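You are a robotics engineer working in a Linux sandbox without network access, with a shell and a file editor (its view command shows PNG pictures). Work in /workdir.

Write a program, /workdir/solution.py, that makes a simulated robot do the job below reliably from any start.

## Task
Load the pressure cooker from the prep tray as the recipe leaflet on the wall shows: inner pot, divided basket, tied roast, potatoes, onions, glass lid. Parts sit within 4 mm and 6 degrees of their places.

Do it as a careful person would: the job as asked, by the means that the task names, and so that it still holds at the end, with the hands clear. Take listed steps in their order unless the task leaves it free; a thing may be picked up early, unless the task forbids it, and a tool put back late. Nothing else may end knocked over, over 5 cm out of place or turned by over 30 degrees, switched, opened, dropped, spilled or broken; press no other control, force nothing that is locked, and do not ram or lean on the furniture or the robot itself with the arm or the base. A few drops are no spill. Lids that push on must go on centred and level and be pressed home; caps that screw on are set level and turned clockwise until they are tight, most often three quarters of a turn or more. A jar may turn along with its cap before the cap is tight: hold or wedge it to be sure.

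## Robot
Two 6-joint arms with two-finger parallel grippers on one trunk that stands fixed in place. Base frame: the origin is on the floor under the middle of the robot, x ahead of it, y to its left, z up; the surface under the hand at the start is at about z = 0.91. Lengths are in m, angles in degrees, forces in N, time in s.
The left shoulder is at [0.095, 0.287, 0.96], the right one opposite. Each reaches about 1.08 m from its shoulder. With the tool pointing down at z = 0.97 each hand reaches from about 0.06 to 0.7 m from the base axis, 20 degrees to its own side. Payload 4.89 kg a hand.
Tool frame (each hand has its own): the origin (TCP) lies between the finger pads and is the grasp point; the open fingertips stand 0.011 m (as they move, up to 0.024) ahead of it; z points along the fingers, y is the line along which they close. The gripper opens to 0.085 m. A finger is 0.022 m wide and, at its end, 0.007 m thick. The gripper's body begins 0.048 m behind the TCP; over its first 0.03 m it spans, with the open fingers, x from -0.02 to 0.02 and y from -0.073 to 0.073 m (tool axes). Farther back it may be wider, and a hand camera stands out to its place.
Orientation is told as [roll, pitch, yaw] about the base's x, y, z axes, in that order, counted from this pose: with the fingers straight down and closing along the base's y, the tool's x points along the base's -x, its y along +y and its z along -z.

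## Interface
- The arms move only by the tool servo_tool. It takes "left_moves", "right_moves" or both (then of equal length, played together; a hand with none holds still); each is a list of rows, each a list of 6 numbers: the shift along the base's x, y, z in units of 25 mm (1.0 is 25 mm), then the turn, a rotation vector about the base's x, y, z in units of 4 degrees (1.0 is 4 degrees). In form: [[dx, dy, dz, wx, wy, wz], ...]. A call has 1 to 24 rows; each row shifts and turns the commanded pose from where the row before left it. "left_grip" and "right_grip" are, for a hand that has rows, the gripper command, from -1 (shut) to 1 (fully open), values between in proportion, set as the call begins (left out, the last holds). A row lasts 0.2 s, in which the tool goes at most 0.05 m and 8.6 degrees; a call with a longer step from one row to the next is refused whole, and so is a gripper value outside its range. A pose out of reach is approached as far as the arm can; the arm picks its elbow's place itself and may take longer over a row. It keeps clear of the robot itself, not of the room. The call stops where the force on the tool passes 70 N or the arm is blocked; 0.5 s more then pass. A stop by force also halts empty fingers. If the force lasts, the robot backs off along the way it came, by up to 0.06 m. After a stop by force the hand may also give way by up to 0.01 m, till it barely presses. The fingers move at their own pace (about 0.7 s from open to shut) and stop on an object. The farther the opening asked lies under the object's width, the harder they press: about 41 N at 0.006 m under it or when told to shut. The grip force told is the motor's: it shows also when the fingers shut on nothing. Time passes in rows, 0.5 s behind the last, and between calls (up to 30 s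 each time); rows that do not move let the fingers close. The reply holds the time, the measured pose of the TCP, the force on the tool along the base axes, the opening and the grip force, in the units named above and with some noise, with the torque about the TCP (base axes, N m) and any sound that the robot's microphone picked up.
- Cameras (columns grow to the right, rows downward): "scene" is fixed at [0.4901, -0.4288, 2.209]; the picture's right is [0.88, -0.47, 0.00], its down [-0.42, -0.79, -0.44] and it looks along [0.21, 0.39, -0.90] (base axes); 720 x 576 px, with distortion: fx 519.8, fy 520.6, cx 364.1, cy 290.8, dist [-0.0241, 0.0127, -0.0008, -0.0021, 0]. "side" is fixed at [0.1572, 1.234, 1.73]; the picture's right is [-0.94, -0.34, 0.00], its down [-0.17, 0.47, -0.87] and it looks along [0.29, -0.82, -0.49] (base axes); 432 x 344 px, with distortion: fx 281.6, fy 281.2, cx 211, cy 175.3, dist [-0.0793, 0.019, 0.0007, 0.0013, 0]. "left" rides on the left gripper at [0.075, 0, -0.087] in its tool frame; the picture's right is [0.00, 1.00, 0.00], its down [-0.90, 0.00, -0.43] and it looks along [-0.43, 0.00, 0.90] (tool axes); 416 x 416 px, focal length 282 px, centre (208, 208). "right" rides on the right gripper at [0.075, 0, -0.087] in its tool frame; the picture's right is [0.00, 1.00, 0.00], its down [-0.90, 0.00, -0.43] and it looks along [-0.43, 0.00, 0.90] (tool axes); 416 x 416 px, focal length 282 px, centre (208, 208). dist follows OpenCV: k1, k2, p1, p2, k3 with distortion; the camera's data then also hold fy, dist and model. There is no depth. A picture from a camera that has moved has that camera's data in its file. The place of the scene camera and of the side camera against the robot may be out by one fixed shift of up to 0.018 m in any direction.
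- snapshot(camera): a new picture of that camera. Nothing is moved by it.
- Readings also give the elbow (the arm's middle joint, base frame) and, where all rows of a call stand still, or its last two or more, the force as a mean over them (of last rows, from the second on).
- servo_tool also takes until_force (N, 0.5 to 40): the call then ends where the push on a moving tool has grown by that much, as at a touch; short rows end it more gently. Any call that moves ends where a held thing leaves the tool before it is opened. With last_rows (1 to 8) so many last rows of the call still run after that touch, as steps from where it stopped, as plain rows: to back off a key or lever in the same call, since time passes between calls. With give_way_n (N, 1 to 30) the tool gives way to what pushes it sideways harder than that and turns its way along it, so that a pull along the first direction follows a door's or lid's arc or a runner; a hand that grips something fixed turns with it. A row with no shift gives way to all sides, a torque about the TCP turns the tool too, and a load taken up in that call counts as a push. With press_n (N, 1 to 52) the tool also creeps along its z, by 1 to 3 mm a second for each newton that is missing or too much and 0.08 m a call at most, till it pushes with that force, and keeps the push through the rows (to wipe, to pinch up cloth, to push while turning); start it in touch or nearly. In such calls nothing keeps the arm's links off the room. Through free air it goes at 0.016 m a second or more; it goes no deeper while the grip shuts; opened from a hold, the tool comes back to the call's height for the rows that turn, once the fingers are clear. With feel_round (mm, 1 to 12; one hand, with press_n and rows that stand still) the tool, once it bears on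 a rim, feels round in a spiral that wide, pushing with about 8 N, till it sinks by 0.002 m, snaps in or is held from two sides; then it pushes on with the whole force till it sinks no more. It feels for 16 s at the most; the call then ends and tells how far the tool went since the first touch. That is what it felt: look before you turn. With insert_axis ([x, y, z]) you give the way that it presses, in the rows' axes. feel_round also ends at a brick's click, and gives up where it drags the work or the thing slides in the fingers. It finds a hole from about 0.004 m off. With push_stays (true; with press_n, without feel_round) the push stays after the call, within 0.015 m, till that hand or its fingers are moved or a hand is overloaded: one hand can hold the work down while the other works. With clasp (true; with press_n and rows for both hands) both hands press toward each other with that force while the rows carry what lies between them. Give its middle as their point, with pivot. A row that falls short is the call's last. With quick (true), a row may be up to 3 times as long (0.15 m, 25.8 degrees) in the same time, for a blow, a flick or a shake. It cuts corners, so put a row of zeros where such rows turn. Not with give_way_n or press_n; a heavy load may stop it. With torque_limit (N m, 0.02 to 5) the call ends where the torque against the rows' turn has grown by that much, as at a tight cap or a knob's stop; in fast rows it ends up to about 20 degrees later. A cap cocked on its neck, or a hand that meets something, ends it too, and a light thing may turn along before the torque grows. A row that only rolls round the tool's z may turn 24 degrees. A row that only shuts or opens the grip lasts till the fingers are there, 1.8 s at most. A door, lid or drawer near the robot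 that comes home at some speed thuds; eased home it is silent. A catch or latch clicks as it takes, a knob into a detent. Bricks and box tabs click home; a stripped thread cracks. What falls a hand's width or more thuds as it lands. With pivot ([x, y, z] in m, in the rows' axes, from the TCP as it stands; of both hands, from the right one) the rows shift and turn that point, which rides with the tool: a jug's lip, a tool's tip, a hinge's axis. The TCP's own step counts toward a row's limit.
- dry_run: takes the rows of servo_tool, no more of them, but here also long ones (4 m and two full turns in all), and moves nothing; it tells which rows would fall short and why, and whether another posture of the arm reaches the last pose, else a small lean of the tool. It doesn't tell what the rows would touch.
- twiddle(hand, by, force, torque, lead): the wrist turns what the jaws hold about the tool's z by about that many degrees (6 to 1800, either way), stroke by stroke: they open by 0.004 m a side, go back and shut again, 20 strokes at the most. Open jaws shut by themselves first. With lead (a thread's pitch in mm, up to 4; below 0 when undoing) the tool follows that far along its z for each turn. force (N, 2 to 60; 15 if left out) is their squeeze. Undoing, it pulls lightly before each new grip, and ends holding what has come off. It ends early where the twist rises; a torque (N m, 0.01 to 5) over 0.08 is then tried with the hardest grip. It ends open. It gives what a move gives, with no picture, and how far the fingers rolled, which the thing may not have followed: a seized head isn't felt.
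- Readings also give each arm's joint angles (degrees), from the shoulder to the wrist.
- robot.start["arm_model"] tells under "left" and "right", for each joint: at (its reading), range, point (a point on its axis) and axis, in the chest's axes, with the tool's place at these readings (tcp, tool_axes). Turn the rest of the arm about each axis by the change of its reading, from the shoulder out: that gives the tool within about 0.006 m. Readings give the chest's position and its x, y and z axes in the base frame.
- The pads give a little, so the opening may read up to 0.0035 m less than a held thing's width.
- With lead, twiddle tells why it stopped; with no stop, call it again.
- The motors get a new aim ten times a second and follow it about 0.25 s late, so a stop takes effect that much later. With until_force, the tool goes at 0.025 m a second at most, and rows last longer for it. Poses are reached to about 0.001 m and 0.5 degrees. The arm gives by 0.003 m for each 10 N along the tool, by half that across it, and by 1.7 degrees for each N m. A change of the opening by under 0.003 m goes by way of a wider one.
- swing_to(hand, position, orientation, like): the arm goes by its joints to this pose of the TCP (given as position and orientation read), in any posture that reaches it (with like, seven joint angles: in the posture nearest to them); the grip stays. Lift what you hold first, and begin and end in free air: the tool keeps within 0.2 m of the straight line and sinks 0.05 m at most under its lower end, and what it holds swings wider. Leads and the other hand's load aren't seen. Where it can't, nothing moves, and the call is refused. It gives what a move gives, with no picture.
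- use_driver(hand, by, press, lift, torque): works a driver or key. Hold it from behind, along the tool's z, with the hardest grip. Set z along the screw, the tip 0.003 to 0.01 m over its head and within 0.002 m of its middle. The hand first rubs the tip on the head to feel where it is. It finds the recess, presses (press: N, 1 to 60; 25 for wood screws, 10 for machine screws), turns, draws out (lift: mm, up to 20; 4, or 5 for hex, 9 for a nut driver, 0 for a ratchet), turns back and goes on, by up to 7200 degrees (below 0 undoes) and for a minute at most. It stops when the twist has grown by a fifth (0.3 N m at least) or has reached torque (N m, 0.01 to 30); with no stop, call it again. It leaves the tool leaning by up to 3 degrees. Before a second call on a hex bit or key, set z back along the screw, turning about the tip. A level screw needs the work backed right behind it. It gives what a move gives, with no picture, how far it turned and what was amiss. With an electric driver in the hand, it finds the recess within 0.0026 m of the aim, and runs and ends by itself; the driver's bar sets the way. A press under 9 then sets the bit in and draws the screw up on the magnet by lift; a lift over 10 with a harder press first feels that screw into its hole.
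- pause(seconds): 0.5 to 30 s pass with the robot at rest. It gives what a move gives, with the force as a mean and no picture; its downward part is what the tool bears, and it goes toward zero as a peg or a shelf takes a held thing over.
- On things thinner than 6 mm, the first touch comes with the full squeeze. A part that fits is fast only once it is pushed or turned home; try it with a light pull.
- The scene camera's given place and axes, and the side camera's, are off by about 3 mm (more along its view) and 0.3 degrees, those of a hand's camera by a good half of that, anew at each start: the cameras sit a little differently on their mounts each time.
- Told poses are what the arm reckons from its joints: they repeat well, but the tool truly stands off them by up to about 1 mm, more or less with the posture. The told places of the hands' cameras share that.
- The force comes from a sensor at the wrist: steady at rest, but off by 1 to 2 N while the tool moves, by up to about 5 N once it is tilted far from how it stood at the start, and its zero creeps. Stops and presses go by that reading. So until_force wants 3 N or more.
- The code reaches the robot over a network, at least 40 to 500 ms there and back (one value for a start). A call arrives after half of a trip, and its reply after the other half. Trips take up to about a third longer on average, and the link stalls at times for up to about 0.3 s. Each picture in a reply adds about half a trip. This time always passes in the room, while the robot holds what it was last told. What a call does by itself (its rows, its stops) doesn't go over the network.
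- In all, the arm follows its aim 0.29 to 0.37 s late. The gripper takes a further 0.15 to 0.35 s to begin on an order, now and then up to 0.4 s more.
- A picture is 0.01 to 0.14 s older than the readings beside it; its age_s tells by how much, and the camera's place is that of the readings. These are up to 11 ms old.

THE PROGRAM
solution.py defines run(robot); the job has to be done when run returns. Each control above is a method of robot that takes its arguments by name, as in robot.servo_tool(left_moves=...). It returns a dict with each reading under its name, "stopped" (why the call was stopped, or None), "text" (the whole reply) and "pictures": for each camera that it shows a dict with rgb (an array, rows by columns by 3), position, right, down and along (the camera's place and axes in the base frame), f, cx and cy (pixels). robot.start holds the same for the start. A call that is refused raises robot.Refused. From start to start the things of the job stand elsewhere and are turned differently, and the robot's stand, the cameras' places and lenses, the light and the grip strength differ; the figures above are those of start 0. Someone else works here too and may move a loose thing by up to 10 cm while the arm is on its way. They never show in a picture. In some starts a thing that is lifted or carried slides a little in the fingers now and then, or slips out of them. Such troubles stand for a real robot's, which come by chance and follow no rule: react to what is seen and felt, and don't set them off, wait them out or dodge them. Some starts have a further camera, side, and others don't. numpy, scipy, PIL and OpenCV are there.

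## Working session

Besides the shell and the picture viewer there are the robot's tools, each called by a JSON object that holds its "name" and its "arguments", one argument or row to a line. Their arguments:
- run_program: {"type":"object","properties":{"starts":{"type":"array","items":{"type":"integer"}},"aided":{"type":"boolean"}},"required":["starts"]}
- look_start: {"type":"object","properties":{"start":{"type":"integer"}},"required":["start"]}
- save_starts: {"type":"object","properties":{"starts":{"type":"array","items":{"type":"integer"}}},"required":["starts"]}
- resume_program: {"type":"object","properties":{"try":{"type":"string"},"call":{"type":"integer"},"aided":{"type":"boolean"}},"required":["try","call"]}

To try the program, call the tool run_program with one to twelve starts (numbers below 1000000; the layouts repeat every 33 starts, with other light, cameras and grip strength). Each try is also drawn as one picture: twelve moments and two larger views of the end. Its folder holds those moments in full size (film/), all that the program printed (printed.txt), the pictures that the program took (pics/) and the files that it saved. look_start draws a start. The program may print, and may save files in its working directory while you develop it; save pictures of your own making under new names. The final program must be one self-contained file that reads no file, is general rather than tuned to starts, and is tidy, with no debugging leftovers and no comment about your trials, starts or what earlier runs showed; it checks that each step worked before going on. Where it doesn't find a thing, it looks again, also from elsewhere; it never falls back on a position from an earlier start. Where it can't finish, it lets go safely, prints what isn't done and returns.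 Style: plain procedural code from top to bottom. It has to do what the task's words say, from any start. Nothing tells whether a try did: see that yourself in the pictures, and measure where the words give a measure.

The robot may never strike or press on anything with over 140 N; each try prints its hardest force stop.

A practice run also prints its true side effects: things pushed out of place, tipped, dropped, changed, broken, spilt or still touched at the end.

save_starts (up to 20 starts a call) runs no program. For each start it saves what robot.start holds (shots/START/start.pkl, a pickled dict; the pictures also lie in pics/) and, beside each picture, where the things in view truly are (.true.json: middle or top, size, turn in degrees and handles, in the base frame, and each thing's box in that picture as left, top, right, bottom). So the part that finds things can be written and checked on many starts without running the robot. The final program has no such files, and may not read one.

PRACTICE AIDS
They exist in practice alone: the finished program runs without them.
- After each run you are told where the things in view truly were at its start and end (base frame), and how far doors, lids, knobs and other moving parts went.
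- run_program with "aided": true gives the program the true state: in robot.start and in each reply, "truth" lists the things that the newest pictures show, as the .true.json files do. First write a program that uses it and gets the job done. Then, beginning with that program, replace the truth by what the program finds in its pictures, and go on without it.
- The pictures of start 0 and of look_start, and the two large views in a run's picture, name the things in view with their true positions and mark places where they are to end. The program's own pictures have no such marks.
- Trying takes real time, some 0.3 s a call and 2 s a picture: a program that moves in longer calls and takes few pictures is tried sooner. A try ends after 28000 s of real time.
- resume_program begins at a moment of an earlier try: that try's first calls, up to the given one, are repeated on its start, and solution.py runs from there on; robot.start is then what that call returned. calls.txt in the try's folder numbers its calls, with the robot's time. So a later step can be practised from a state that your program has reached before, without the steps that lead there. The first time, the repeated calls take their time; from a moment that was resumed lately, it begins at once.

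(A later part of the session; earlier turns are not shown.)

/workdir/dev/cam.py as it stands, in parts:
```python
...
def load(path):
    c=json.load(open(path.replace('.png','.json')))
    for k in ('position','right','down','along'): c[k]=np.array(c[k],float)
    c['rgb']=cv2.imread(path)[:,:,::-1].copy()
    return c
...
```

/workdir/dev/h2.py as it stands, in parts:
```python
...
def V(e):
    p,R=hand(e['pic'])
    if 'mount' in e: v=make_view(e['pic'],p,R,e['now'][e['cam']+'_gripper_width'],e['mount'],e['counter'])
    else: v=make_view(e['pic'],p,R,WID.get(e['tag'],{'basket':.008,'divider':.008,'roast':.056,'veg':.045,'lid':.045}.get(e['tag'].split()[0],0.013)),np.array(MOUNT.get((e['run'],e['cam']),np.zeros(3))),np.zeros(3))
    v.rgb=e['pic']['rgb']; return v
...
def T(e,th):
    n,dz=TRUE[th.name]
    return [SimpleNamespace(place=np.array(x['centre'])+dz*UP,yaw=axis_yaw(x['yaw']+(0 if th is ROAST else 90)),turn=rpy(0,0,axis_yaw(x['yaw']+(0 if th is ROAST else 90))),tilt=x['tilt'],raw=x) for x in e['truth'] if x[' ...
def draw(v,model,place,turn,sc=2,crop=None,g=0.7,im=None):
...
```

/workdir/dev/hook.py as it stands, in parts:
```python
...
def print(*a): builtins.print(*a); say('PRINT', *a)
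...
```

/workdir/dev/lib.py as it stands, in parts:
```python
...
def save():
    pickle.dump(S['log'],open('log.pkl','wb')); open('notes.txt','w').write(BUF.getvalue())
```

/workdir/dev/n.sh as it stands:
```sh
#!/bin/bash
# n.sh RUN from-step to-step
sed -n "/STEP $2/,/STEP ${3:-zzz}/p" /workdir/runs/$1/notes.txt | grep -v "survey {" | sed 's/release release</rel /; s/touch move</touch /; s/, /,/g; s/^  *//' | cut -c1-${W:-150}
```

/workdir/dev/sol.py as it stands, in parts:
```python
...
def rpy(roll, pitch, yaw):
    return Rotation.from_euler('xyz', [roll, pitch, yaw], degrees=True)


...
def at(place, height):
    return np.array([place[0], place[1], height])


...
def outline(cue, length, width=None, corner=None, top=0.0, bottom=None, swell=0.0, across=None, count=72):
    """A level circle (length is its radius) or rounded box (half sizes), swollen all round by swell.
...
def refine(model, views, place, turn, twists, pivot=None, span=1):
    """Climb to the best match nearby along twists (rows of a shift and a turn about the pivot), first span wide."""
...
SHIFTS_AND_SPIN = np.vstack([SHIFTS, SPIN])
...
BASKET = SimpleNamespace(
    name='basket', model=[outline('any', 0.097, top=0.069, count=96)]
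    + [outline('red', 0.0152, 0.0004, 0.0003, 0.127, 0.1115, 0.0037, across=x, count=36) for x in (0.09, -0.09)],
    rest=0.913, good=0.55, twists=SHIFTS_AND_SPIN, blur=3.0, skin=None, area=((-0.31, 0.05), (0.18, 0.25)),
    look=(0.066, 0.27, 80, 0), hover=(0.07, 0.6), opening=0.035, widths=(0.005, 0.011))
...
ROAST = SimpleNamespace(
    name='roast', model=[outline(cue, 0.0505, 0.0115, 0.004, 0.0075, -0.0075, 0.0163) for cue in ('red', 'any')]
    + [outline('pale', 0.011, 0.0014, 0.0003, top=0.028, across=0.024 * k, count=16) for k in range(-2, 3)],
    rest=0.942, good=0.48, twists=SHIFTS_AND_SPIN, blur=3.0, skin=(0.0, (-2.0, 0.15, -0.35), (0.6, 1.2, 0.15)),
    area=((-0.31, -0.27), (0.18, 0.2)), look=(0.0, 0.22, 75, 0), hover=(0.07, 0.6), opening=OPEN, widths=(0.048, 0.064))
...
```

```bash
cd /workdir && cat > dev/t24.py <<'E'
import sys,glob; sys.path.insert(0,'/workdir/dev')
from h2 import *
D=pickle.load(open('/workdir/dev/peeks.pkl','rb'))
def plate(cue,y,top=0.062,w=0.0008):
    p=outline(cue,0.08,w,0.0003,top,count=64); p.points=p.points+[0,y,0]; return p
def tab(y):
    p=outline('red',0.0175,0.0015,0.0003,0.079+0.014,0.055+0.014,0.0024,count=48); p.points=p.points+[0,y,0]; return p
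rim=BASKET.model[:1]; near,far=BASKET.model[2],BASKET.model[1]
models={'now':BASKET.model,'rim+near':rim+[near],'rim+far':rim+[far]}
for name,m in models.items():
  for kind in ('basket_placed','divider','roast','vegetable'):
    R={}
    for e in D:
        if kind not in e['tag'] or kind=='vegetable' and e['run'][:3]<'028': continue
        v=V(e); b=T(e,BASKET)[0]; side=0 if kind!='vegetable' else np.sign(v.eye[1]-b.place[1])
        f=refine(m,[v],b.place+[0.001,-0.001,0],rpy(0,0,b.yaw+1),SHIFTS_AND_SPIN,span=4)
        R.setdefault(side,[]).append(np.r_[(f.place-b.place)[:2]*1000,f.yaw-b.yaw,f.score*10])
    for s,r in R.items():
        r=np.array(r); print(name,kind,s,len(r),'mean',r.mean(0),'std',r.std(0),'max',np.abs(r-r.mean(0)).max(0))
E
python3 dev/t24.py
```

```text
now basket_placed 0 36 mean [-0.3 -0.   0.2  9.8] std [0.5 0.8 0.5 1. ] max [1.2 2.2 1.4 1.9]
now divider 0 31 mean [-0.4 -0.1  0.2  9.8] std [0.6 0.9 0.5 0.9] max [1.3 2.  1.  1.8]
now roast 0 15 mean [-0.3 -0.   0.1  9.6] std [0.5 0.8 0.6 0.9] max [0.9 1.6 1.2 1.6]
now vegetable -1.0 31 mean [-0.3 -0.1  1.3  9.1] std [0.7 0.4 2.6 0.9] max [1.1 0.9 6.6 1.8]
now vegetable 1.0 25 mean [-0.2  0.3 -0.4  9.5] std [0.7 0.3 2.3 0.7] max [1.2 0.7 5.1 1.4]
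rim+near basket_placed 0 36 mean [-0.3 -0.1  0.1 12. ] std [0.5 0.8 0.4 1. ] max [1.3 2.2 0.9 1.9]
rim+near divider 0 31 mean [-0.4 -0.1  0.1 12. ] std [0.6 0.8 0.4 0.8] max [1.3 1.7 0.9 2. ]
rim+near roast 0 15 mean [-0.3 -0.1 -0.  11.9] std [0.5 0.7 0.5 0.8] max [0.8 1.5 1.2 1.5]
rim+near vegetable -1.0 31 mean [-0.4 -0.  -0.1 11.5] std [0.7 0.4 1.4 0.7] max [1.1 1.  3.  1.7]
rim+near vegetable 1.0 25 mean [-0.3  0.3  0.7 11.8] std [0.7 0.3 0.7 0.5] max [1.1 0.7 1.5 1.2]
rim+far basket_placed 0 36 mean [-0.5 -0.1  0.7  9.7] std [0.8 0.8 1.6 1.2] max [1.7 2.1 3.1 2.5]
rim+far divider 0 31 mean [-0.6 -0.1 -0.2  9.7] std [0.8 0.8 2.2 1.1] max [1.5 1.7 8.8 2.3]
rim+far roast 0 15 mean [-0.4 -0.1 -1.7  9.6] std [0.7 0.8 5.4 1.2] max [1.7 1.7 9.9 2.3]
rim+far vegetable -1.0 31 mean [-0.4 -0.1 13.5 10.7] std [0.8 0.4 9.5 0.8] max [ 1.5  0.9 16.   1.6]
rim+far vegetable 1.0 25 mean [-0.3  0.3 -6.3 10.7] std [0.8 0.4 9.7 0.7] max [ 1.4  0.7 18.5  1.2]
```

```bash
cd /workdir && cat > dev/t24.py <<'E'
import sys,glob; sys.path.insert(0,'/workdir/dev')
from h2 import *
D=pickle.load(open('/workdir/dev/peeks.pkl','rb'))
g=lambda cue,x: outline(cue, 0.0152, 0.0004, 0.0003, 0.127, 0.1115, 0.0037, across=x, count=36)
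rim=BASKET.model[:1]
models={'red+light':rim+[g('red',-.09),g('light',.09)],'red+any':rim+[g('red',-.09),g('any',.09)],'tint+tint':rim+[g('tint',-.09),g('tint',.09)],'tint+light':rim+[g('tint',-.09),g('light',.09)]}
for name,m in models.items():
  for kind in ('basket_placed','divider','roast','vegetable'):
    R={}
    for e in D:
        if kind not in e['tag'] or kind=='vegetable' and e['run'][:3]<'028': continue
        v=V(e); b=T(e,BASKET)[0]; side=0 if kind!='vegetable' else np.sign(v.eye[1]-b.place[1])
        f=refine(m,[v],b.place+[0.001,-0.001,0],rpy(0,0,b.yaw+1),SHIFTS_AND_SPIN,span=4)
        R.setdefault(side,[]).append(np.r_[(f.place-b.place)[:2]*1000,f.yaw-b.yaw,f.score*10])
    for s,r in R.items():
        r=np.array(r); print(name,kind,s,len(r),'mean',r.mean(0),'std',r.std(0),'max',np.abs(r-r.mean(0)).max(0))
E
python3 dev/t24.py
```

```text
red+light basket_placed 0 36 mean [-0.4 -0.1 -0.  10.5] std [0.5 0.8 0.3 1.3] max [1.2 2.1 0.8 2.5]
red+light divider 0 31 mean [-0.5 -0.1  0.  10.5] std [0.6 0.8 0.4 1.1] max [1.3 1.6 0.9 2.9]
red+light roast 0 15 mean [-0.4 -0.2 -0.1 10.5] std [0.5 0.7 0.5 1. ] max [1.  1.6 1.1 2.4]
red+light vegetable -1.0 31 mean [-0.5 -0.   0.2 10.6] std [0.6 0.4 0.6 0.9] max [1.1 1.  1.4 1.4]
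red+light vegetable 1.0 25 mean [-0.4  0.2  0.1 10.6] std [0.6 0.4 0.4 0.9] max [1.1 0.6 0.8 1.5]
red+any basket_placed 0 36 mean [-0.4 -0.2 -0.  10.4] std [0.5 0.9 0.4 1.2] max [1.2 2.1 1.4 2.3]
red+any divider 0 31 mean [-0.5 -0.1  0.  10.4] std [0.6 0.8 0.4 1. ] max [1.3 1.7 1.  2.6]
red+any roast 0 15 mean [-0.4 -0.2 -0.1 10.4] std [0.5 0.7 0.5 1. ] max [1.  1.6 0.9 2.3]
red+any vegetable -1.0 31 mean [-0.5 -0.   0.2 10.4] std [0.6 0.4 0.7 0.8] max [1.1 0.8 1.2 1.2]
red+any vegetable 1.0 25 mean [-0.4  0.2  0.3 10.4] std [0.6 0.4 0.5 0.9] max [1.1 0.8 1.1 1.5]
tint+tint basket_placed 0 36 mean [-0.4 -0.1  0.  10.6] std [0.5 0.9 0.4 1.1] max [1.2 2.1 0.8 2.1]
tint+tint divider 0 31 mean [-0.5 -0.1  0.1 10.6] std [0.6 0.8 0.4 0.9] max [1.4 1.7 0.9 2.5]
tint+tint roast 0 15 mean [-0.4 -0.1  0.  10.7] std [0.5 0.7 0.5 0.9] max [0.9 1.5 0.8 2.1]
tint+tint vegetable -1.0 31 mean [-0.4 -0.1  0.1 10.9] std [0.6 0.4 0.4 0.7] max [1.  0.9 0.8 1.6]
tint+tint vegetable 1.0 25 mean [-0.3  0.3  0.2 10.9] std [0.6 0.4 0.6 0.6] max [1.1 0.7 1.5 1.1]
tint+light basket_placed 0 36 mean [-0.4 -0.1 -0.  11. ] std [0.5 0.8 0.3 1.3] max [1.2 2.1 0.9 2.5]
tint+light divider 0 31 mean [-0.5 -0.1  0.  11. ] std [0.6 0.8 0.4 1.1] max [1.4 1.6 0.8 3. ]
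tint+light roast 0 15 mean [-0.4 -0.2 -0.1 11. ] std [0.5 0.7 0.4 1.1] max [0.9 1.4 1.1 2.5]
tint+light vegetable -1.0 31 mean [-0.4 -0.   0.2 11.5] std [0.6 0.4 0.4 0.9] max [1.  0.8 0.9 1.6]
tint+light vegetable 1.0 25 mean [-0.3  0.2  0.3 11.3] std [0.6 0.3 0.5 0.8] max [1.1 0.8 1.1 1.5]
```

```bash
cd /workdir && W=200 dev/n.sh 028_start45 'inner pot' 'basket' | head -50; cat runs/028_start45/printed.txt; cat runs/029_start45/printed.txt | head -40; sed -n 18,60p runs/028_start45/calls.txt | cut -c1-200
```

```text
#16 STEP inner pot t48
#18 close left inner pot score 1.30 err [-1.6,0.5,-0.0] TRUE [-290.0,333.0,992.0] y89 t0
#22 grasp<put_pot inner pot score 1.18 last 0.62 err [-1.4,0.4,-0.0] TRUE [-290.0,333.0,992.0] y89 t0
#25 shut t67 p[-401.5,333.4,1048.7] o[-10.1,-0.1,90.3] F[-0.2,0.9,0.6] w0.0112 g24 
#25 rel put_pot t67 p[-401.5,333.4,1048.7] o[-10.1,-0.1,90.3] F[-0.2,0.9,0.6] w0.0112 g24 
#30 grasp<put_pot inner pot score 1.13 last 0.51 err [0.6,0.3,-0.0] TRUE [-292.0,333.0,992.0] y89 t0
#33 shut t80 p[-400.6,345.1,1047.7] o[-11.0,0.0,84.0] F[1.1,0.1,-0.7] w0.0102 g24 
#34 put_pot inner pot score 0.10 err [-0.5,1.1,-1.0] TRUE [-291.0,339.0,993.0] y93 t1
#38 MISHAP move<put_pot stopped in row 12 (left hand): the force on the tool passed  t95 p[-313.7,5.2,1340.9] o[-9.9,0.2,78.4] F[-3.8,1.2,-4.1] w0.0182 g26 
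PRINT inner pot: stopped in row 12 (left hand): the force on the tool passed its limit at 77 N (the readings are from after the stop); the commanded pose is now the measured one
#38 rel let_go t95 p[-313.7,5.2,1340.9] o[-9.9,0.2,78.4] F[-3.8,1.2,-4.1] w0.0182 g26 
#44 pot_placed inner pot score 0.58 err [301.9,16.2,-14.0] TRUE [-308.0,-12.0,1092.0] y87 t37
PRINT inner pot: not seen in its place
#46 close: no inner pot [0.52,0.74,1.08]
PRINT Stopping: no inner pot is to be seen
PRINT Not done: inner pot,basket,left divider,right divider,roast,first potato,second potato,first onion,second onion,lid
inner pot: stopped in row 12 (left hand): the force on the tool passed its limit at 77 N (the readings are from after the stop); the commanded pose is now the measured one
inner pot: not seen in its place
Stopping: no inner pot is to be seen
Not done: inner pot, basket, left divider, right divider, roast, first potato, second potato, first onion, second onion, lid
start [0.4145, 0.7548, 1.0477] [-11.0, 0.0, 84.0] [1.4, -0.1, -0.6] [0.08, 0.59, -0.01] 0.0102 23.6 [([110.0, -6.0, -55.0], 93.0, 1)]
3cm [0.4146, 0.7552, 1.078] [-12.6, -0.2, 84.0] [-0.8, 0.5, -0.4] [-0.02, -0.11, 0.06] 0.0125 25.7 [([105.0, -6.0, -80.0], 93.0, 4)]
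up [0.4146, 0.7551, 1.3145] [-10.8, 0.0, 84.1] [0.5, -0.2, -8.7] [0.0, 0.76, -0.02] 0.0125 26.3 [([99.0, -5.0, -87.0], 93.0, 8)]
over [0.4142, 0.4108, 1.3142] [-12.0, 0.3, 78.6] [0.1, 0.4, -8.1] [0.04, 0.76, -0.01] 0.0125 26.0 [([99.0, -16.0, -85.0], 88.0, 7)]
wait [0.414, 0.4098, 1.3149] [-12.0, 0.3, 78.6] [0.2, 0.2, -8.0] [0.06, 0.79, 0.01] 0.0125 25.6 [([99.0, -16.0, -86.0], 88.0, 7)]
18 52.2 s snapshot
19 52.6 s dry_run
20 57.4 s servo_tool
21 59.1 s servo_tool
22 59.1 s snapshot
23 60.5 s servo_tool
24 65.0 s servo_tool
25 66.7 s servo_tool
26 68.2 s servo_tool
27 70.5 s servo_tool
28 71.8 s servo_tool
29 72.8 s servo_tool
30 72.9 s snapshot
31 74.3 s servo_tool
32 78.8 s servo_tool
33 80.5 s servo_tool
34 80.5 s snapshot
35 82.6 s servo_tool
36 87.0 s servo_tool
37 92.5 s servo_tool
38 95.4 s servo_tool
39 96.7 s servo_tool
40 97.8 s servo_tool
41 98.9 s servo_tool
42 103.2 s servo_tool
43 104.9 s servo_tool
44 104.9 s snapshot
45 109.3 s servo_tool
46 109.4 s snapshot
47 110.8 s servo_tool
48 113.3 s servo_tool
49 113.4 s snapshot
50 116.7 s servo_tool
51 116.8 s snapshot
52 120.1 s servo_tool
53 120.1 s snapshot
54 123.2 s servo_tool
55 129.0 s servo_tool
56 129.0 s snapshot
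57 132.4 s servo_tool
58 132.4 s snapshot
59 135.7 s servo_tool
60 144.0 s servo_tool
```

```bash
cd /workdir && for d in runs/025_* runs/028_*; do echo $d; sed -n '/STEP inner pot/,/STEP basket/p' $d/notes.txt | grep -E "shut|touch|release|MISHAP" | grep -v slide | sed 's/, /,/g; s/^  *//' | cut -c1-150 | tail -4; done
```

```text
runs/025_start0
#24 shut t75 p[-400.8,342.2,1048.6] o[-10.7,0.2,89.9] F[1.4,-0.4,-0.1] w0.0105 g39 
#32 touch move<put_pot t105 p[-107.8,17.5,1174.9] o[-11.6,0.4,79.2] F[2.8,-0.6,-6.6] w0.0105 g38 
#40 release release<put_pot t121 p[-108.5,16.9,1178.7] o[-11.6,0.0,78.7] F[1.1,0.3,2.0] w0.0347 g0 
runs/025_start1
#25 shut t76 p[-398.2,352.4,1047.5] o[-10.5,0.0,90.1] F[-1.8,0.8,0.3] w0.0101 g34 
#33 touch move<put_pot t106 p[-106.1,22.1,1174.1] o[-11.5,0.2,79.1] F[2.0,-1.3,-7.0] w0.0104 g34 
#41 release release<put_pot t120 p[-106.0,22.3,1178.6] o[-11.2,0.0,79.0] F[-0.1,-0.4,2.3] w0.0348 g0 
runs/025_start21
#25 shut t73 p[-396.0,355.8,1048.6] o[-10.8,0.1,90.2] F[0.5,0.3,-3.0] w0.0104 g37 
#33 touch move<put_pot t103 p[-106.8,22.7,1175.5] o[-11.6,0.3,77.8] F[1.8,-1.1,-6.8] w0.0112 g36 
#41 release release<put_pot t117 p[-106.8,22.6,1179.1] o[-11.6,-0.2,78.3] F[0.7,-0.2,3.2] w0.0352 g0 
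runs/025_start23
#25 release release<put_pot t72 p[-415.2,350.2,1046.8] o[-10.1,0.3,89.9] F[-1.8,-1.8,1.1] w0.0112 g41 
#33 shut t88 p[-415.2,362.4,1048.0] o[-10.7,-0.1,84.3] F[-0.3,0.6,1.4] w0.0104 g41 
#42 touch move<put_pot t118 p[-108.3,15.3,1174.9] o[-11.7,-0.1,79.2] F[0.2,-0.6,-6.6] w0.0104 g41 
#50 release release<put_pot t132 p[-108.5,15.0,1179.2] o[-11.3,0.1,78.9] F[-0.6,-1.2,3.0] w0.0348 g0 
runs/025_start24
#33 release release<let_go t94 p[-446.5,409.1,1049.1] o[-11.5,-0.1,83.6] F[0.1,-0.4,1.1] w0.0000 g34 
#48 shut t129 p[-366.7,368.2,1047.7] o[-10.5,-0.1,89.8] F[-0.5,-0.7,0.9] w0.0103 g39 
#56 touch move<put_pot t159 p[-108.6,12.9,1175.0] o[-11.7,0.1,79.1] F[2.4,-1.0,-5.1] w0.0103 g39 
#64 release release<put_pot t174 p[-110.1,13.0,1179.4] o[-11.3,0.0,79.2] F[0.8,-0.1,3.4] w0.0348 g0 
runs/025_start3
#25 shut t74 p[-395.8,353.8,1048.0] o[-10.6,-0.2,89.7] F[0.7,-1.6,1.1] w0.0100 g27 
#34 touch move<put_pot t104 p[-106.8,16.9,1173.8] o[-11.2,0.0,79.1] F[2.3,-1.2,-3.7] w0.0104 g26 
#42 release release<put_pot t118 p[-107.1,16.8,1178.8] o[-11.6,0.0,79.2] F[1.0,-0.5,4.0] w0.0348 g0 
runs/025_start6
#25 release release<put_pot t68 p[-385.5,357.4,1047.1] o[-10.2,-0.2,89.9] F[-1.8,-0.8,-0.1] w0.0112 g28 
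#33 shut t82 p[-385.9,369.0,1048.2] o[-10.6,0.0,84.3] F[-0.7,-0.3,-0.5] w0.0096 g28 
#41 touch move<put_pot t110 p[-107.1,19.0,1176.0] o[-11.3,-0.2,79.2] F[1.8,0.2,-7.5] w0.0124 g27 
#49 release release<put_pot t123 p[-107.3,18.3,1179.8] o[-11.7,0.0,79.0] F[0.5,0.0,1.3] w0.0344 g0 
runs/025_start8
#25 shut t68 p[-396.4,339.6,1047.6] o[-10.8,-0.1,90.3] F[1.9,0.3,0.9] w0.0101 g21 
#33 touch move<put_pot t96 p[-107.3,17.3,1174.8] o[-11.6,0.2,77.8] F[1.5,-0.7,-6.5] w0.0105 g21 
#41 release release<put_pot t108 p[-108.0,17.0,1177.7] o[-11.5,0.0,77.3] F[0.7,-0.2,4.1] w0.0347 g0 
runs/028_start35
#24 shut t67 p[-394.0,354.9,1047.7] o[-10.7,0.2,89.9] F[-0.8,-0.6,1.1] w0.0099 g27 
#33 touch move<put_pot t96 p[-106.9,19.7,1176.2] o[-11.5,-0.1,79.1] F[0.8,-0.4,-5.2] w0.0099 g27 
#41 release release<put_pot t108 p[-107.6,19.4,1179.6] o[-11.5,-0.1,79.0] F[-0.3,0.8,3.1] w0.0347 g0 
runs/028_start37
#25 shut t71 p[-395.0,354.4,1046.7] o[-10.7,0.0,90.0] F[1.2,-0.5,0.0] w0.0099 g38 
#34 touch move<put_pot t101 p[-107.6,20.9,1175.3] o[-11.7,0.2,78.9] F[3.6,-2.0,-7.8] w0.0104 g37 
#42 release release<put_pot t115 p[-108.1,21.0,1178.9] o[-11.3,0.0,79.4] F[0.4,-0.5,2.0] w0.0351 g0 
runs/028_start38
#24 release release<let_go t70 p[-402.1,354.8,1086.0] o[-11.6,-0.1,89.9] F[-0.8,0.0,0.0] w0.0400 g0 
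#38 shut t101 p[-372.5,413.9,1048.2] o[-10.7,-0.3,90.1] F[2.4,-0.3,-0.2] w0.0099 g29 
#46 touch move<put_pot t131 p[-106.5,20.7,1174.7] o[-11.7,-0.3,78.9] F[2.2,0.2,-4.9] w0.0099 g28 
#54 release release<put_pot t146 p[-106.9,19.9,1179.3] o[-11.6,-0.1,79.2] F[1.5,0.4,2.1] w0.0351 g0 
runs/028_start40
#25 shut t70 p[-398.1,338.2,1048.0] o[-10.6,-0.2,90.4] F[1.9,0.0,1.4] w0.0095 g27 
#33 touch move<put_pot t99 p[-106.7,22.9,1175.8] o[-11.6,0.1,79.1] F[2.8,-1.6,-5.5] w0.0101 g28 
#35 MISHAP set_grip<put_pot stopped in row 1 (left hand): the force on the tool passed i t102 p[-106.7,23.0,1179.7] o[-10.3,-0.2,79.0] F[-1.4,0.4,-0.4
#35 release release<let_go t102 p[-106.7,23.0,1179.7] o[-10.3,-0.2,79.0] F[-1.4,0.4,-0.4] w0.0140 g0 
runs/028_start44
#24 release release<put_pot t67 p[-422.1,435.7,1049.1] o[-10.1,0.0,89.8] F[-2.1,0.4,0.7] w0.0111 g22 
#32 shut t83 p[-422.2,447.8,1048.1] o[-10.6,-0.1,84.1] F[0.8,-0.1,1.1] w0.0100 g21 
#41 touch move<put_pot t115 p[-107.6,17.6,1175.1] o[-11.7,0.1,79.1] F[3.4,-1.2,-7.1] w0.0100 g21 
#49 release release<put_pot t129 p[-110.0,17.9,1179.9] o[-10.5,-0.1,79.0] F[-0.4,0.2,0.6] w0.0348 g0 
runs/028_start45
#25 release release<put_pot t67 p[-401.5,333.4,1048.7] o[-10.1,-0.1,90.3] F[-0.2,0.9,0.6] w0.0112 g24 
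#33 shut t80 p[-400.6,345.1,1047.7] o[-11.0,0.0,84.0] F[1.1,0.1,-0.7] w0.0102 g24 
#38 MISHAP move<put_pot stopped in row 12 (left hand): the force on the tool passed  t95 p[-313.7,5.2,1340.9] o[-9.9,0.2,78.4] F[-3.8,1.2,-4.1] w0.018
#38 release release<let_go t95 p[-313.7,5.2,1340.9] o[-9.9,0.2,78.4] F[-3.8,1.2,-4.1] w0.0182 g26 
runs/028_start46
#25 shut t66 p[-394.9,334.9,1048.3] o[-11.0,0.3,89.7] F[1.2,-0.1,0.8] w0.0100 g29 
#33 touch move<put_pot t93 p[-106.2,24.3,1175.1] o[-12.0,0.0,78.9] F[1.5,-1.6,-5.9] w0.0104 g29 
#41 release release<put_pot t104 p[-106.7,24.5,1178.8] o[-11.4,-0.1,78.9] F[0.3,-1.1,2.8] w0.0348 g0 
runs/028_start63
#24 release release<put_pot t68 p[-427.7,375.6,1047.1] o[-10.1,-0.3,89.7] F[-0.7,-1.9,0.4] w0.0112 g35 
#32 shut t83 p[-428.3,387.5,1048.3] o[-10.6,0.2,84.6] F[-1.7,1.3,0.5] w0.0099 g35 
#41 touch move<put_pot t113 p[-107.2,19.6,1174.7] o[-11.6,0.0,79.0] F[1.9,-1.0,-6.7] w0.0106 g35 
#49 release release<put_pot t126 p[-107.6,20.0,1179.0] o[-11.4,-0.1,78.9] F[0.8,-0.7,3.1] w0.0347 g0 
```

```bash
cd /workdir && for d in runs/025_* runs/028_*; do echo "== $d"; grep -v "off$" $d/printed.txt | cut -c1-130; done
```

```text
== runs/025_start0
The cooker is loaded.
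== runs/025_start1
The cooker is loaded.
== runs/025_start21
The cooker is loaded.
== runs/025_start23
The cooker is loaded.
== runs/025_start24
inner pot: the inner pot is not in the fingers
The cooker is loaded.
== runs/025_start3
right divider: the divider misses its guides
right divider: not seen in its place
The cooker is loaded.
== runs/025_start6
The cooker is loaded.
== runs/025_start8
The cooker is loaded.
== runs/028_start35
The cooker is loaded.
== runs/028_start37
second onion: stopped in row 3 (left hand): the held thing left the tool; the commanded pose is now the measured one
second onion: stopped in row 3 (left hand): the held thing left the tool; the commanded pose is now the measured one
The cooker is loaded.
== runs/028_start38
inner pot: the fingers met something on their way to the inner pot
second potato: not seen in its place
Stopping: no potato is to be seen
Not done: second potato, first onion, second onion, lid
== runs/028_start40
inner pot: stopped in row 1 (left hand): the force on the tool passed its limit at 70 N (the readings are from after the stop); th
first onion: the onion is no longer where it was seen
The cooker is loaded.
== runs/028_start44
second onion: stopped in row 2 (left hand): the held thing left the tool; the commanded pose is now the measured one
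second onion: stopped in row 2 (left hand): the held thing left the tool; the commanded pose is now the measured one
second onion: stopped in row 2 (left hand): the held thing left the tool; the commanded pose is now the measured one
The cooker is loaded.
== runs/028_start45
inner pot: stopped in row 12 (left hand): the force on the tool passed its limit at 77 N (the readings are from after the stop); t
inner pot: not seen in its place
Stopping: no inner pot is to be seen
Not done: inner pot, basket, left divider, right divider, roast, first potato, second potato, first onion, second onion, lid
== runs/028_start46
second onion: not seen in its place
Stopping: no onion is to be seen
Not done: second onion, lid
== runs/028_start63
second onion: stopped in row 1 (left hand): the held thing left the tool; the commanded pose is now the measured one
The cooker is loaded.
```

```bash
cd /workdir && cat > dev/t25.py <<'E'
import sys,glob,pickle,numpy as np
from scipy.spatial.transform import Rotation as R
for d in sorted(glob.glob('/workdir/runs/02[58]_*')+glob.glob('/workdir/runs/03*')):
    try: L=pickle.load(open(d+'/log.pkl','rb'))
    except Exception: continue
    out=[]
    for e in L:
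        if not ('photo<put_roast' in e['tag'] or 'roast_placed' in e['tag']): continue
        b=[x for x in e['truth'] if x['name']=='roasting basket'][0]; psi=(b['yaw'])%180-90
        s=''
        for x in e['truth']:
            if x['name']=='tied roast' or x['name']=='basket divider' and 'placed' in e['tag']:
                p=R.from_euler('z',-psi,degrees=True).apply(np.array(x['centre'])-b['centre'])*1000
                s+='%s(%.0f,%.0f,%.0f)y%dt%d '%(x['name'][0],*p,(x['yaw']-psi+45)%90-45,x['tilt'])
        out.append(s)
    print(d.split('/')[-1],'| '.join(out))
E
python3 dev/t25.py; W=200 dev/n.sh 028_start38 roast 'first potato'
```

```text
025_start0 t(1,-2,84)y0t0 | b(1,35,-10)y0t0 b(0,-35,-10)y0t0 t(-3,-0,-23)y-2t0 
025_start1 t(-0,1,84)y1t0 | b(0,35,-10)y0t0 b(1,-35,-10)y0t0 t(-2,1,-23)y-1t0 
025_start21 t(1,0,84)y0t5 | b(-1,-35,-10)y0t0 b(2,35,-10)y0t0 t(-3,4,-23)y-1t0 
025_start23 t(2,-1,84)y1t3 | b(1,35,-10)y0t0 b(0,-35,-10)y0t0 t(-2,-0,-23)y-1t0 
025_start24 t(0,-1,84)y0t1 | b(1,35,-10)y1t0 b(1,-36,-10)y0t0 t(-3,-1,-23)y-1t0 
025_start3 t(1,-1,85)y0t2 | b(1,35,-10)y0t0 b(1,-35,-10)y0t0 t(0,0,-23)y-1t0 
025_start6 t(1,1,85)y1t5 | b(-0,35,-10)y0t0 b(2,-34,-10)y0t0 t(-2,-0,-23)y-2t0 
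025_start8 t(1,-2,85)y0t6 | b(2,35,-10)y0t0 b(-1,-35,-10)y0t0 t(-1,-0,-23)y-3t0 
028_start35 t(1,0,85)y1t1 | b(0,-35,-10)y0t0 b(2,35,-10)y1t0 t(-2,-0,-23)y2t0 
028_start37 t(-0,1,83)y1t0 | b(2,35,-10)y0t0 b(2,-35,-10)y0t0 t(1,2,-23)y-1t0 
028_start38 t(1,1,82)y0t3 | b(0,35,-10)y0t0 b(-0,-36,-10)y0t0 t(1,-5,-23)y0t0 
028_start40 t(-1,-0,85)y0t0 | b(1,-35,-10)y0t0 b(0,35,-10)y0t0 t(0,0,-23)y-3t0 
028_start44 t(1,1,85)y1t0 | b(1,-36,-10)y0t0 b(-0,35,-10)y0t0 t(0,0,-23)y0t0 
028_start45 
028_start46 t(-0,1,84)y0t0 | b(-1,36,-10)y0t0 b(1,-35,-10)y0t0 t(-1,-1,-23)y-1t0 
028_start63 t(0,-1,84)y0t6 | b(1,36,-10)y0t0 b(2,-35,-10)y0t0 t(1,0,-23)y0t0 
#150 STEP roast t364
#153 close left roast score 0.88 err [-0.5,0.1,0.0] yaw -0.7 TRUE [-300.0,-273.0,942.0] y2 t0
#155 grasp<put_roast roast score 0.80 last 0.72 err [-0.3,0.1,0.0] yaw -0.7 TRUE [-300.0,-273.0,942.0] y2 t0
#162 shut t388 p[-300.7,-272.5,952.8] o[0.2,0.0,1.2] F[-0.2,0.9,2.8] w0.0556 g18 
#168 put_roast roast score 0.52 err [0.1,-0.5,-0.4] yaw 0.2 TRUE [3.0,2.0,1147.0] y-1 t3
#169 rel put_roast t409 p[2.3,1.6,1116.4] o[0.0,0.2,-0.8] F[0.9,0.3,-3.8] w0.0556 g18 
#177 see_basket<roast_placed basket score 1.12 err [-0.1,0.3,0.0] yaw 0.1 TRUE [2.0,1.0,1065.0] y-91 t0
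#177 roast_placed roast score 0.29 err [0.5,5.3,0.0] yaw 0.1 TRUE [3.0,-4.0,1042.0] y-1 t0
#177 STEP first potato t422
```

```bash
cd /workdir && cat dev/clear.py; cat dev/clear4.py; cat dev/x5.py
```

```text
import numpy as np
from scipy.spatial.transform import Rotation as Rot
rpy=lambda r,p,y:Rot.from_euler('xyz',[r,p,y],degrees=True)
def box(x,y,z,s=0.004):
    g=[np.linspace(a,b,max(2,int(abs(b-a)/s)+1)) for a,b in (x,y,z)]
    P=np.stack(np.meshgrid(*g,indexing='ij'),-1); m=np.ones(P.shape[:3],bool); m[1:-1,1:-1,1:-1]=0
    return P[m]
def link(a,b,hx,r):
    out=[]
    for t in np.linspace(0,1,12):
        c=np.array(a)*(1-t)+np.array(b)*t
        for x in (-hx,0,hx):
            for q in np.arange(0,6.28,0.785): out.append([x,c[0]+r*np.cos(q),c[1]+r*np.sin(q)])
    return np.array(out)
def tip(w): return 0.024-0.0572*(1-np.cos(np.arcsin((w/2-0.005)/0.0572)))
def gripper(w):
    a=w/2; t=-tip(w)
    F=np.vstack([box((-.011,.011),(a,a+.007),(t,t+.038)),box((-.011,.011),(a,a+.0135),(t+.007,t+.04)),
       link((a+.008,t+.047),(a+.025,t+.051),0.014,0.006),link((a+.025,t+.051),(0.057+0.24*a,0.0615+0.55*a),0.007,0.006),link((a+.0075,t+.047),(0.0127,0.08),0.0185,0.005),link((0.057+0.24*a,0.0615+0.55*a),(0.03,0.085),0.009,0.006)])
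    th=np.arange(0,6.28,0.2); base=np.vstack([np.c_[0.0375*np.cos(th),0.0375*np.sin(th),np.full(len(th),z)] for z in (0.1,0.115,0.13,0.15,0.17)])
    cam=rpy(0,-25.5,0).apply(box((-.0125,.0125),(-.0175,.0175),(-.0125,.0125),0.008))+[-0.081,0,0.098]
    return np.vstack([F,F*[1,-1,1],box((-.015,.015),(-.03,.03),(.048,.1),0.01),base,cam,box((.028,.055),(-.018,.018),(.082,.12),0.008)])
def dbox(P,c,h):
    d=np.abs(P-c)-h; return np.linalg.norm(np.maximum(d,0),axis=-1)+np.minimum(d.max(-1),0)
def scene(P,others=(),roast=True,div=True):
    A=np.abs(P); A[...,2]=P[...,2]; r=np.hypot(P[...,0],P[...,1]); Q=np.stack([r,P[...,2]],-1)
    D={'wall':dbox(Q,np.array([0.096,1.0]),np.array([0.002,0.069])),'pot':dbox(Q,np.array([0.138,1.0]),np.array([0.03,0.161])),
       'grip':dbox(A,np.array([0.0905,0,1.09]),np.array([0.004,0.019,0.04])),'guide':dbox(A,np.array([0.085,0.035,1.0]),np.array([0.007,0.007,0.063]))}
    if div: D.update(plate=dbox(A,np.array([0,0.035,1.0]),np.array([0.0845,0.0015,0.07])),tab=dbox(A,np.array([0,0.035,1.082]),np.array([0.02,0.004,0.014])))
    if roast: D['roast']=dbox(P,np.array([0,0,1.042]),np.array([0.0495,0.0115,0.01]))-0.018
    for i,o in enumerate(others): D['veg%d'%i]=np.linalg.norm(P-o,axis=-1)-0.023
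    return {k:v.min() for k,v in D.items()}
if __name__=='__main__':
    G=np.vstack([gripper(0.045),gripper(0.052)])
    for name,others in (('first',[]),('second',[np.array([-0.026,0.063,1.036])])):
        res=[]
        for yaw in range(20,161,10):
            for pit in (-12,-8,-4,0,4):
                for roll in (-20,-10,-5,0,5,10):
                    R=rpy(roll,pit,yaw); W=R.apply(G+[0,0,0.016])+[0.026,0.063,1.036]
                    best=None
                    for h in np.arange(0.06,-0.001,-0.003):
                        d=scene(W+[0,0,h],others)
                        if min(d.values())<0.002: break
                        best=h
                    if best is not None: res.append((round(best,3),yaw,pit,roll,min(d,key=d.get)))
        res.sort(); print(name,res[:22])
import numpy as np, sys
sys.path.insert(0,'dev')
from clear import *
from scipy.optimize import minimize
GG={}
def margin(x,cases,full=False):
    yaw,pit,roll,dx=x; R=rpy(roll,pit,yaw); out=[]
    for c,h,ws,others in cases:
        if ws not in GG: GG[ws]=np.vstack([gripper(w) for w in ws])
        W=R.apply(GG[ws]+[dx/1000,0,tip(ws[0])])+np.array(c)/1000+[0,0,1.035+h/1000]
        d=scene(W,[np.array([*o,1035])/1000 for o in others])
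        out.append({k:float(round(v*1000,1)) for k,v in d.items() if v<0.004} if full else min(d.values()))
    return out if full else min(out)-0.001*max(0,abs(dx)-5)
HW=(0.045,0.0495); PW=(0.040,0.0455); N=[(-25.5,64)]
if __name__=='__main__':
  for name,cases in (('first 0',[((25.5,64,0),0,HW,[])]),('first 3',[((25.5,64,0),3,HW,[])]),
    ('pinch first',[((a,l,0),7,PW,[]) for a,l in ((20,65),(30,62),(25,61),(25,67))]),
    ('second 28 +8',[((28,63,0),8,HW,N)]),('second 30 +6',[((30,62.5,0),6,HW,N)]),('second 30 +10',[((30,62.5,0),10,HW,N)]),('second 26 +12',[((26,64,0),12,HW,N)]),
    ('pinch second',[((a,l,0),8,PW,N) for a,l in ((26,64),(32,62),(29,65),(29,61))]),
    ('pinch second 10',[((a,l,0),10,PW,N) for a,l in ((26,64),(32,62),(29,65),(29,61))])):
    best=None
    for x0 in ([75,-12,-8,2],[66,-12,4,4],[85,-14,-12,0],[60,-10,8,3]):
        r=minimize(lambda x:-margin(x,cases),x0,method='Nelder-Mead',options=dict(initial_simplex=np.array(x0)+np.vstack([np.zeros(4),np.diag([5,3,4,3])]),maxfev=220))
        if best is None or r.fun<best.fun: best=r
    print(name,best.x.round(1),margin(best.x,cases,True),flush=True)

def run(robot):
    import pickle
    job = SimpleNamespace(robot=robot, now=robot.start, hand='left', hold=None, surveys=0, leads={}, cooker=None,
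                          turns={hand: rpy(*robot.start[hand + '_orientation']) for hand in SHOULDERS}, mounts={}, counter={})
    job.turns['left'] = rpy(-11.5, 0, 84)
    LOG = []
    def see(tag):
        out = robot.snapshot(camera='left'); t = out['truth']; t = t if isinstance(t, list) else t['things']; r = job.now
        LOG.append(dict(tag=tag, cam='left', pic=dict(out['pictures']['left']), truth=t, now={a: b for a, b in r.items() if a not in ('pictures', 'truth', 'arm_model')}))
        print(tag, r['left_position'], r['left_orientation'], r['left_force'], r['left_torque'], r['left_gripper_width'], r['left_grip_force'], [(((np.array(x['centre']) - r['left_position']) * 1000).round().tolist(), x['yaw'], x['tilt']) for x in t if x['name'] == 'inner pot'])
    see('start'); tcp = pose(job, 'left')[0]
    shift(job, 'left', 0.03 * UP, step=0.01); see('3cm')
    move(job, 'left', at(tcp, 1.315), step=0.025); see('up')
    move(job, 'left', np.array([tcp[0], 0.41, 1.315]), rpy(-11.5, 0, 79), step=0.025); see('over')
    job.now = robot.pause(seconds=3); see('wait')
    pickle.dump(LOG, open('log.pkl', 'wb'))
```

```bash
cd /workdir && cat > dev/t26.py <<'E'
import sys,glob; sys.path.insert(0,'/workdir/dev')
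from h2 import *
D=pickle.load(open('/workdir/dev/peeks.pkl','rb'))
E=[e for e in D if ('roast_placed' in e['tag'] or 'put_lid' in e['tag'] or 'vegetable' in e['tag'] and e['run'][:3]=='025')]
body=lambda cue: outline(cue, 0.0505, 0.0115, 0.004, 0.0075, -0.0075, 0.0163,count=120)
models={'now':ROAST.model,'any':[body('any')],'tint':[body('tint')],'dark':[body('dark')]}
for med in (0,5):
  for name,m in models.items():
    r=[]
    for e in E:
        v=V(e); b=T(e,BASKET)[0]; t=T(e,ROAST)[0]
        if med: v.tones=cv2.medianBlur(v.tones,5)
        f=refine(m,[v],at(b.place,1.042),rpy(0,0,b.yaw),SHIFTS_AND_SPIN,span=3)
        r.append(np.r_[(f.place-t.place)[:2]*1000,f.yaw-t.yaw,f.score*10])
    r=np.array(r); print(med,name,len(r),'mean',r.mean(0),'std',r.std(0),'max',np.abs(r-r.mean(0)).max(0))
from PIL import Image
ims=[]
for e in [e for e in E if 'roast_placed' in e['tag'] and e['run'] in('025_start21','028_start38','025_start8','028_start44')]:
    t=T(e,ROAST)[0]; ims.append(draw(V(e),ROAST.model[:1],t.place,t.turn,sc=3,crop=620))
Image.fromarray(np.vstack([np.hstack(ims[:2]),np.hstack(ims[2:])])).save('/workdir/view/a.png')
E
python3 dev/t26.py
```

```text
0 now 52 mean [-0.9  2.5 -1.9  3.5] std [0.8 3.5 3.3 0.4] max [2.1 8.5 7.9 0.9]
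0 any 52 mean [ 0.5  0.9 -0.2  7. ] std [1.  2.8 2.6 0.7] max [2.3 7.8 5.6 1.9]
0 tint 52 mean [ 0.1  1.7 -0.3  7.7] std [0.9 3.2 2.1 0.8] max [3.  7.1 5.8 1.8]
0 dark 52 mean [-0.   0.7 -0.9  4.4] std [1.6 1.7 1.9 0.7] max [5.  3.3 3.9 1.6]
5 now 52 mean [-0.8  3.3 -2.   3.5] std [0.7 3.3 3.3 0.3] max [2.2 7.3 7.6 0.9]
5 any 52 mean [ 0.4  0.9 -0.1  7.1] std [0.9 3.1 3.  0.7] max [2.7 7.9 7.5 1.3]
5 tint 52 mean [ 0.1  2.1 -0.6  8.2] std [0.8 3.3 1.8 0.7] max [2.1 7.4 5.6 2. ]
5 dark 52 mean [ 0.2  0.5 -0.4  4.7] std [1.3 1.7 1.7 0.6] max [3.8 3.3 3.8 1.3]
```

View /workdir/view/a.png

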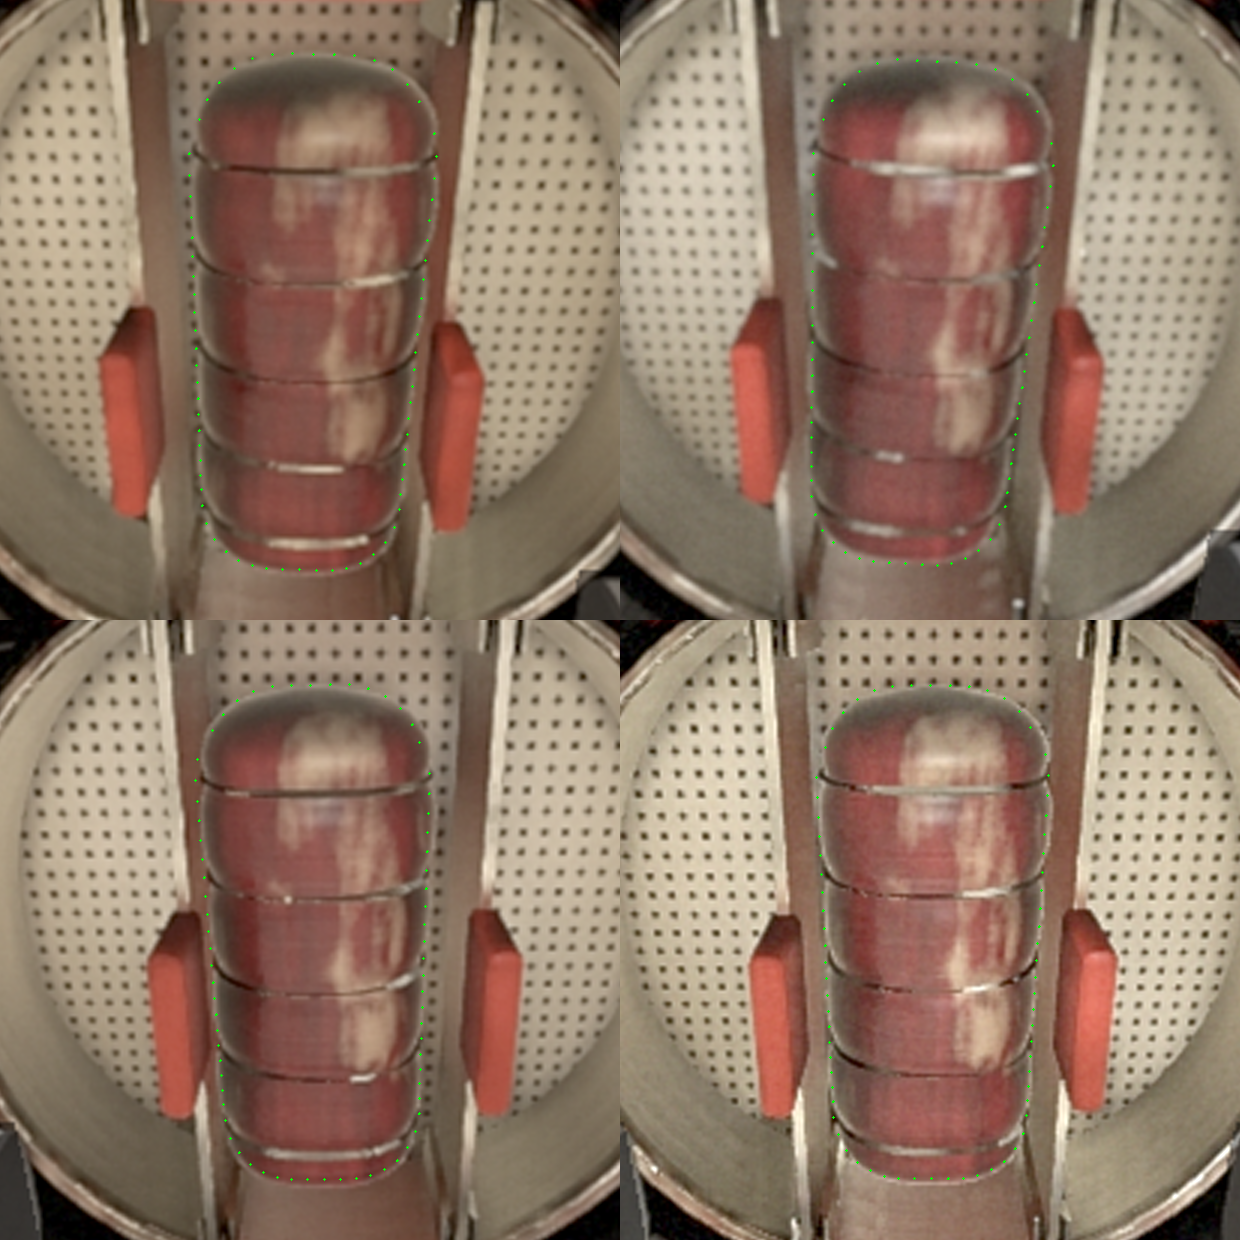

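```bash
cd /workdir && cat > dev/t26.py <<'E'
import sys,glob; sys.path.insert(0,'/workdir/dev')
from h2 import *
D=pickle.load(open('/workdir/dev/peeks.pkl','rb'))
E=[e for e in D if ('roast_placed' in e['tag'] or 'put_lid' in e['tag'] or 'vegetable' in e['tag'] and e['run'][:3]=='025')]
def ends(cue,sgn,lim=0.35,L=0.0505,W=0.0115,c=0.004,sw=0.0163):
    p=outline(cue, L, W, c, 0.0075, -0.0075, sw,count=200); k=p.normals[:,0]*sgn>lim
    p.points,p.normals=p.points[k],p.normals[k]; return p
models={}
for lim in (0.3,0.6):
  for a,b in (('dark','red'),('tint','tint'),('dark','tint'),('any','any'),('dark','dark')): models[a,b,lim]=[ends(a,-1,lim),ends(b,1,lim)]
for med in (0,5):
  for name,m in models.items():
    r=[]
    for e in E:
        v=V(e); b=T(e,BASKET)[0]; t=T(e,ROAST)[0]
        if med: v.tones=cv2.medianBlur(v.tones,5)
        f=refine(m,[v],at(b.place,1.042),rpy(0,0,b.yaw),SHIFTS_AND_SPIN,span=3)
        r.append(np.r_[(f.place-t.place)[:2]*1000,f.yaw-t.yaw,f.score*10])
    r=np.array(r); print(med,name,len(r),'mean',r.mean(0),'std',r.std(0),'max',np.abs(r-r.mean(0)).max(0))
E
python3 dev/t26.py
```

```text
0 ('dark', 'red', 0.3) 52 mean [ 0.6 -0.6 -0.4  6.8] std [0.9 1.5 1.8 1. ] max [3.1 5.3 6.4 2.7]
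0 ('tint', 'tint', 0.3) 52 mean [-0.2 -0.2 -0.2  9.2] std [0.7 1.1 0.9 0.9] max [1.9 2.9 3.1 2.1]
0 ('dark', 'tint', 0.3) 52 mean [ 0.5 -0.2  0.2  8.7] std [1.  0.9 0.9 0.8] max [3.1 2.5 2.2 1.8]
0 ('any', 'any', 0.3) 52 mean [ 0.3 -0.   0.1  8.4] std [1.  1.1 0.8 0.7] max [3.  3.1 2.  1.5]
0 ('dark', 'dark', 0.3) 52 mean [-0.  -0.2 -0.6  6.6] std [1.3 1.5 1.9 1.3] max [3.3 4.6 7.4 3.2]
0 ('dark', 'red', 0.6) 52 mean [ 0.5 -0.8 -0.6  7.2] std [0.9 1.3 1.6 1.2] max [2.9 3.1 3.6 2.8]
0 ('tint', 'tint', 0.6) 52 mean [-0.3 -0.1 -0.1  9.7] std [0.8 1.2 0.9 1. ] max [2.4 3.  2.  2.3]
0 ('dark', 'tint', 0.6) 52 mean [ 0.4 -0.4  0.3  9.2] std [1.2 1.  1.  0.9] max [4.  2.6 2.5 1.9]
0 ('any', 'any', 0.6) 52 mean [ 0.4 -0.2  0.2  8.5] std [1.  1.2 0.8 0.7] max [2.7 2.5 2.3 1.5]
0 ('dark', 'dark', 0.6) 52 mean [-0.2 -0.5  0.3  7. ] std [1.1 2.3 3.  1.4] max [3.8 8.2 9.6 3.8]
5 ('dark', 'red', 0.3) 52 mean [ 0.4 -0.5 -0.1  7.4] std [1.  1.5 1.6 1.1] max [3.1 5.9 7.5 2.9]
5 ('tint', 'tint', 0.3) 52 mean [-0.3 -0.2 -0.2  9.7] std [0.8 1.  1.  1. ] max [2.5 2.9 2.  2.3]
5 ('dark', 'tint', 0.3) 52 mean [ 0.2 -0.3  0.3  9.3] std [1.1 0.9 0.9 1. ] max [3.1 2.1 2.2 2.4]
5 ('any', 'any', 0.3) 52 mean [ 0.2 -0.2  0.2  8.7] std [0.9 1.  0.8 0.9] max [3.1 3.  1.8 1.9]
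5 ('dark', 'dark', 0.3) 52 mean [ 0.2 -0.4 -0.   6.8] std [1.2 1.7 1.9 1.3] max [3.2 6.4 8.1 3.2]
5 ('dark', 'red', 0.6) 52 mean [ 0.3 -0.5  0.   8. ] std [1.1 1.6 2.  1.3] max [3.3 6.2 8.6 3.4]
5 ('tint', 'tint', 0.6) 52 mean [-0.4 -0.2 -0.1 10.5] std [0.8 1.2 0.9 1.1] max [2.5 3.2 2.  2.3]
5 ('dark', 'tint', 0.6) 52 mean [ 0.1 -0.3  0.4 10. ] std [1.1 0.9 0.9 1.2] max [3.1 1.8 2.3 2.7]
5 ('any', 'any', 0.6) 52 mean [ 0.1 -0.2  0.   8.9] std [1.1 1.  0.9 0.9] max [3.1 3.3 2.1 1.8]
5 ('dark', 'dark', 0.6) 52 mean [ 0.1 -0.1  0.5  7.2] std [1.2 2.4 3.1 1.5] max [3.4 7.1 9.5 3.4]
```

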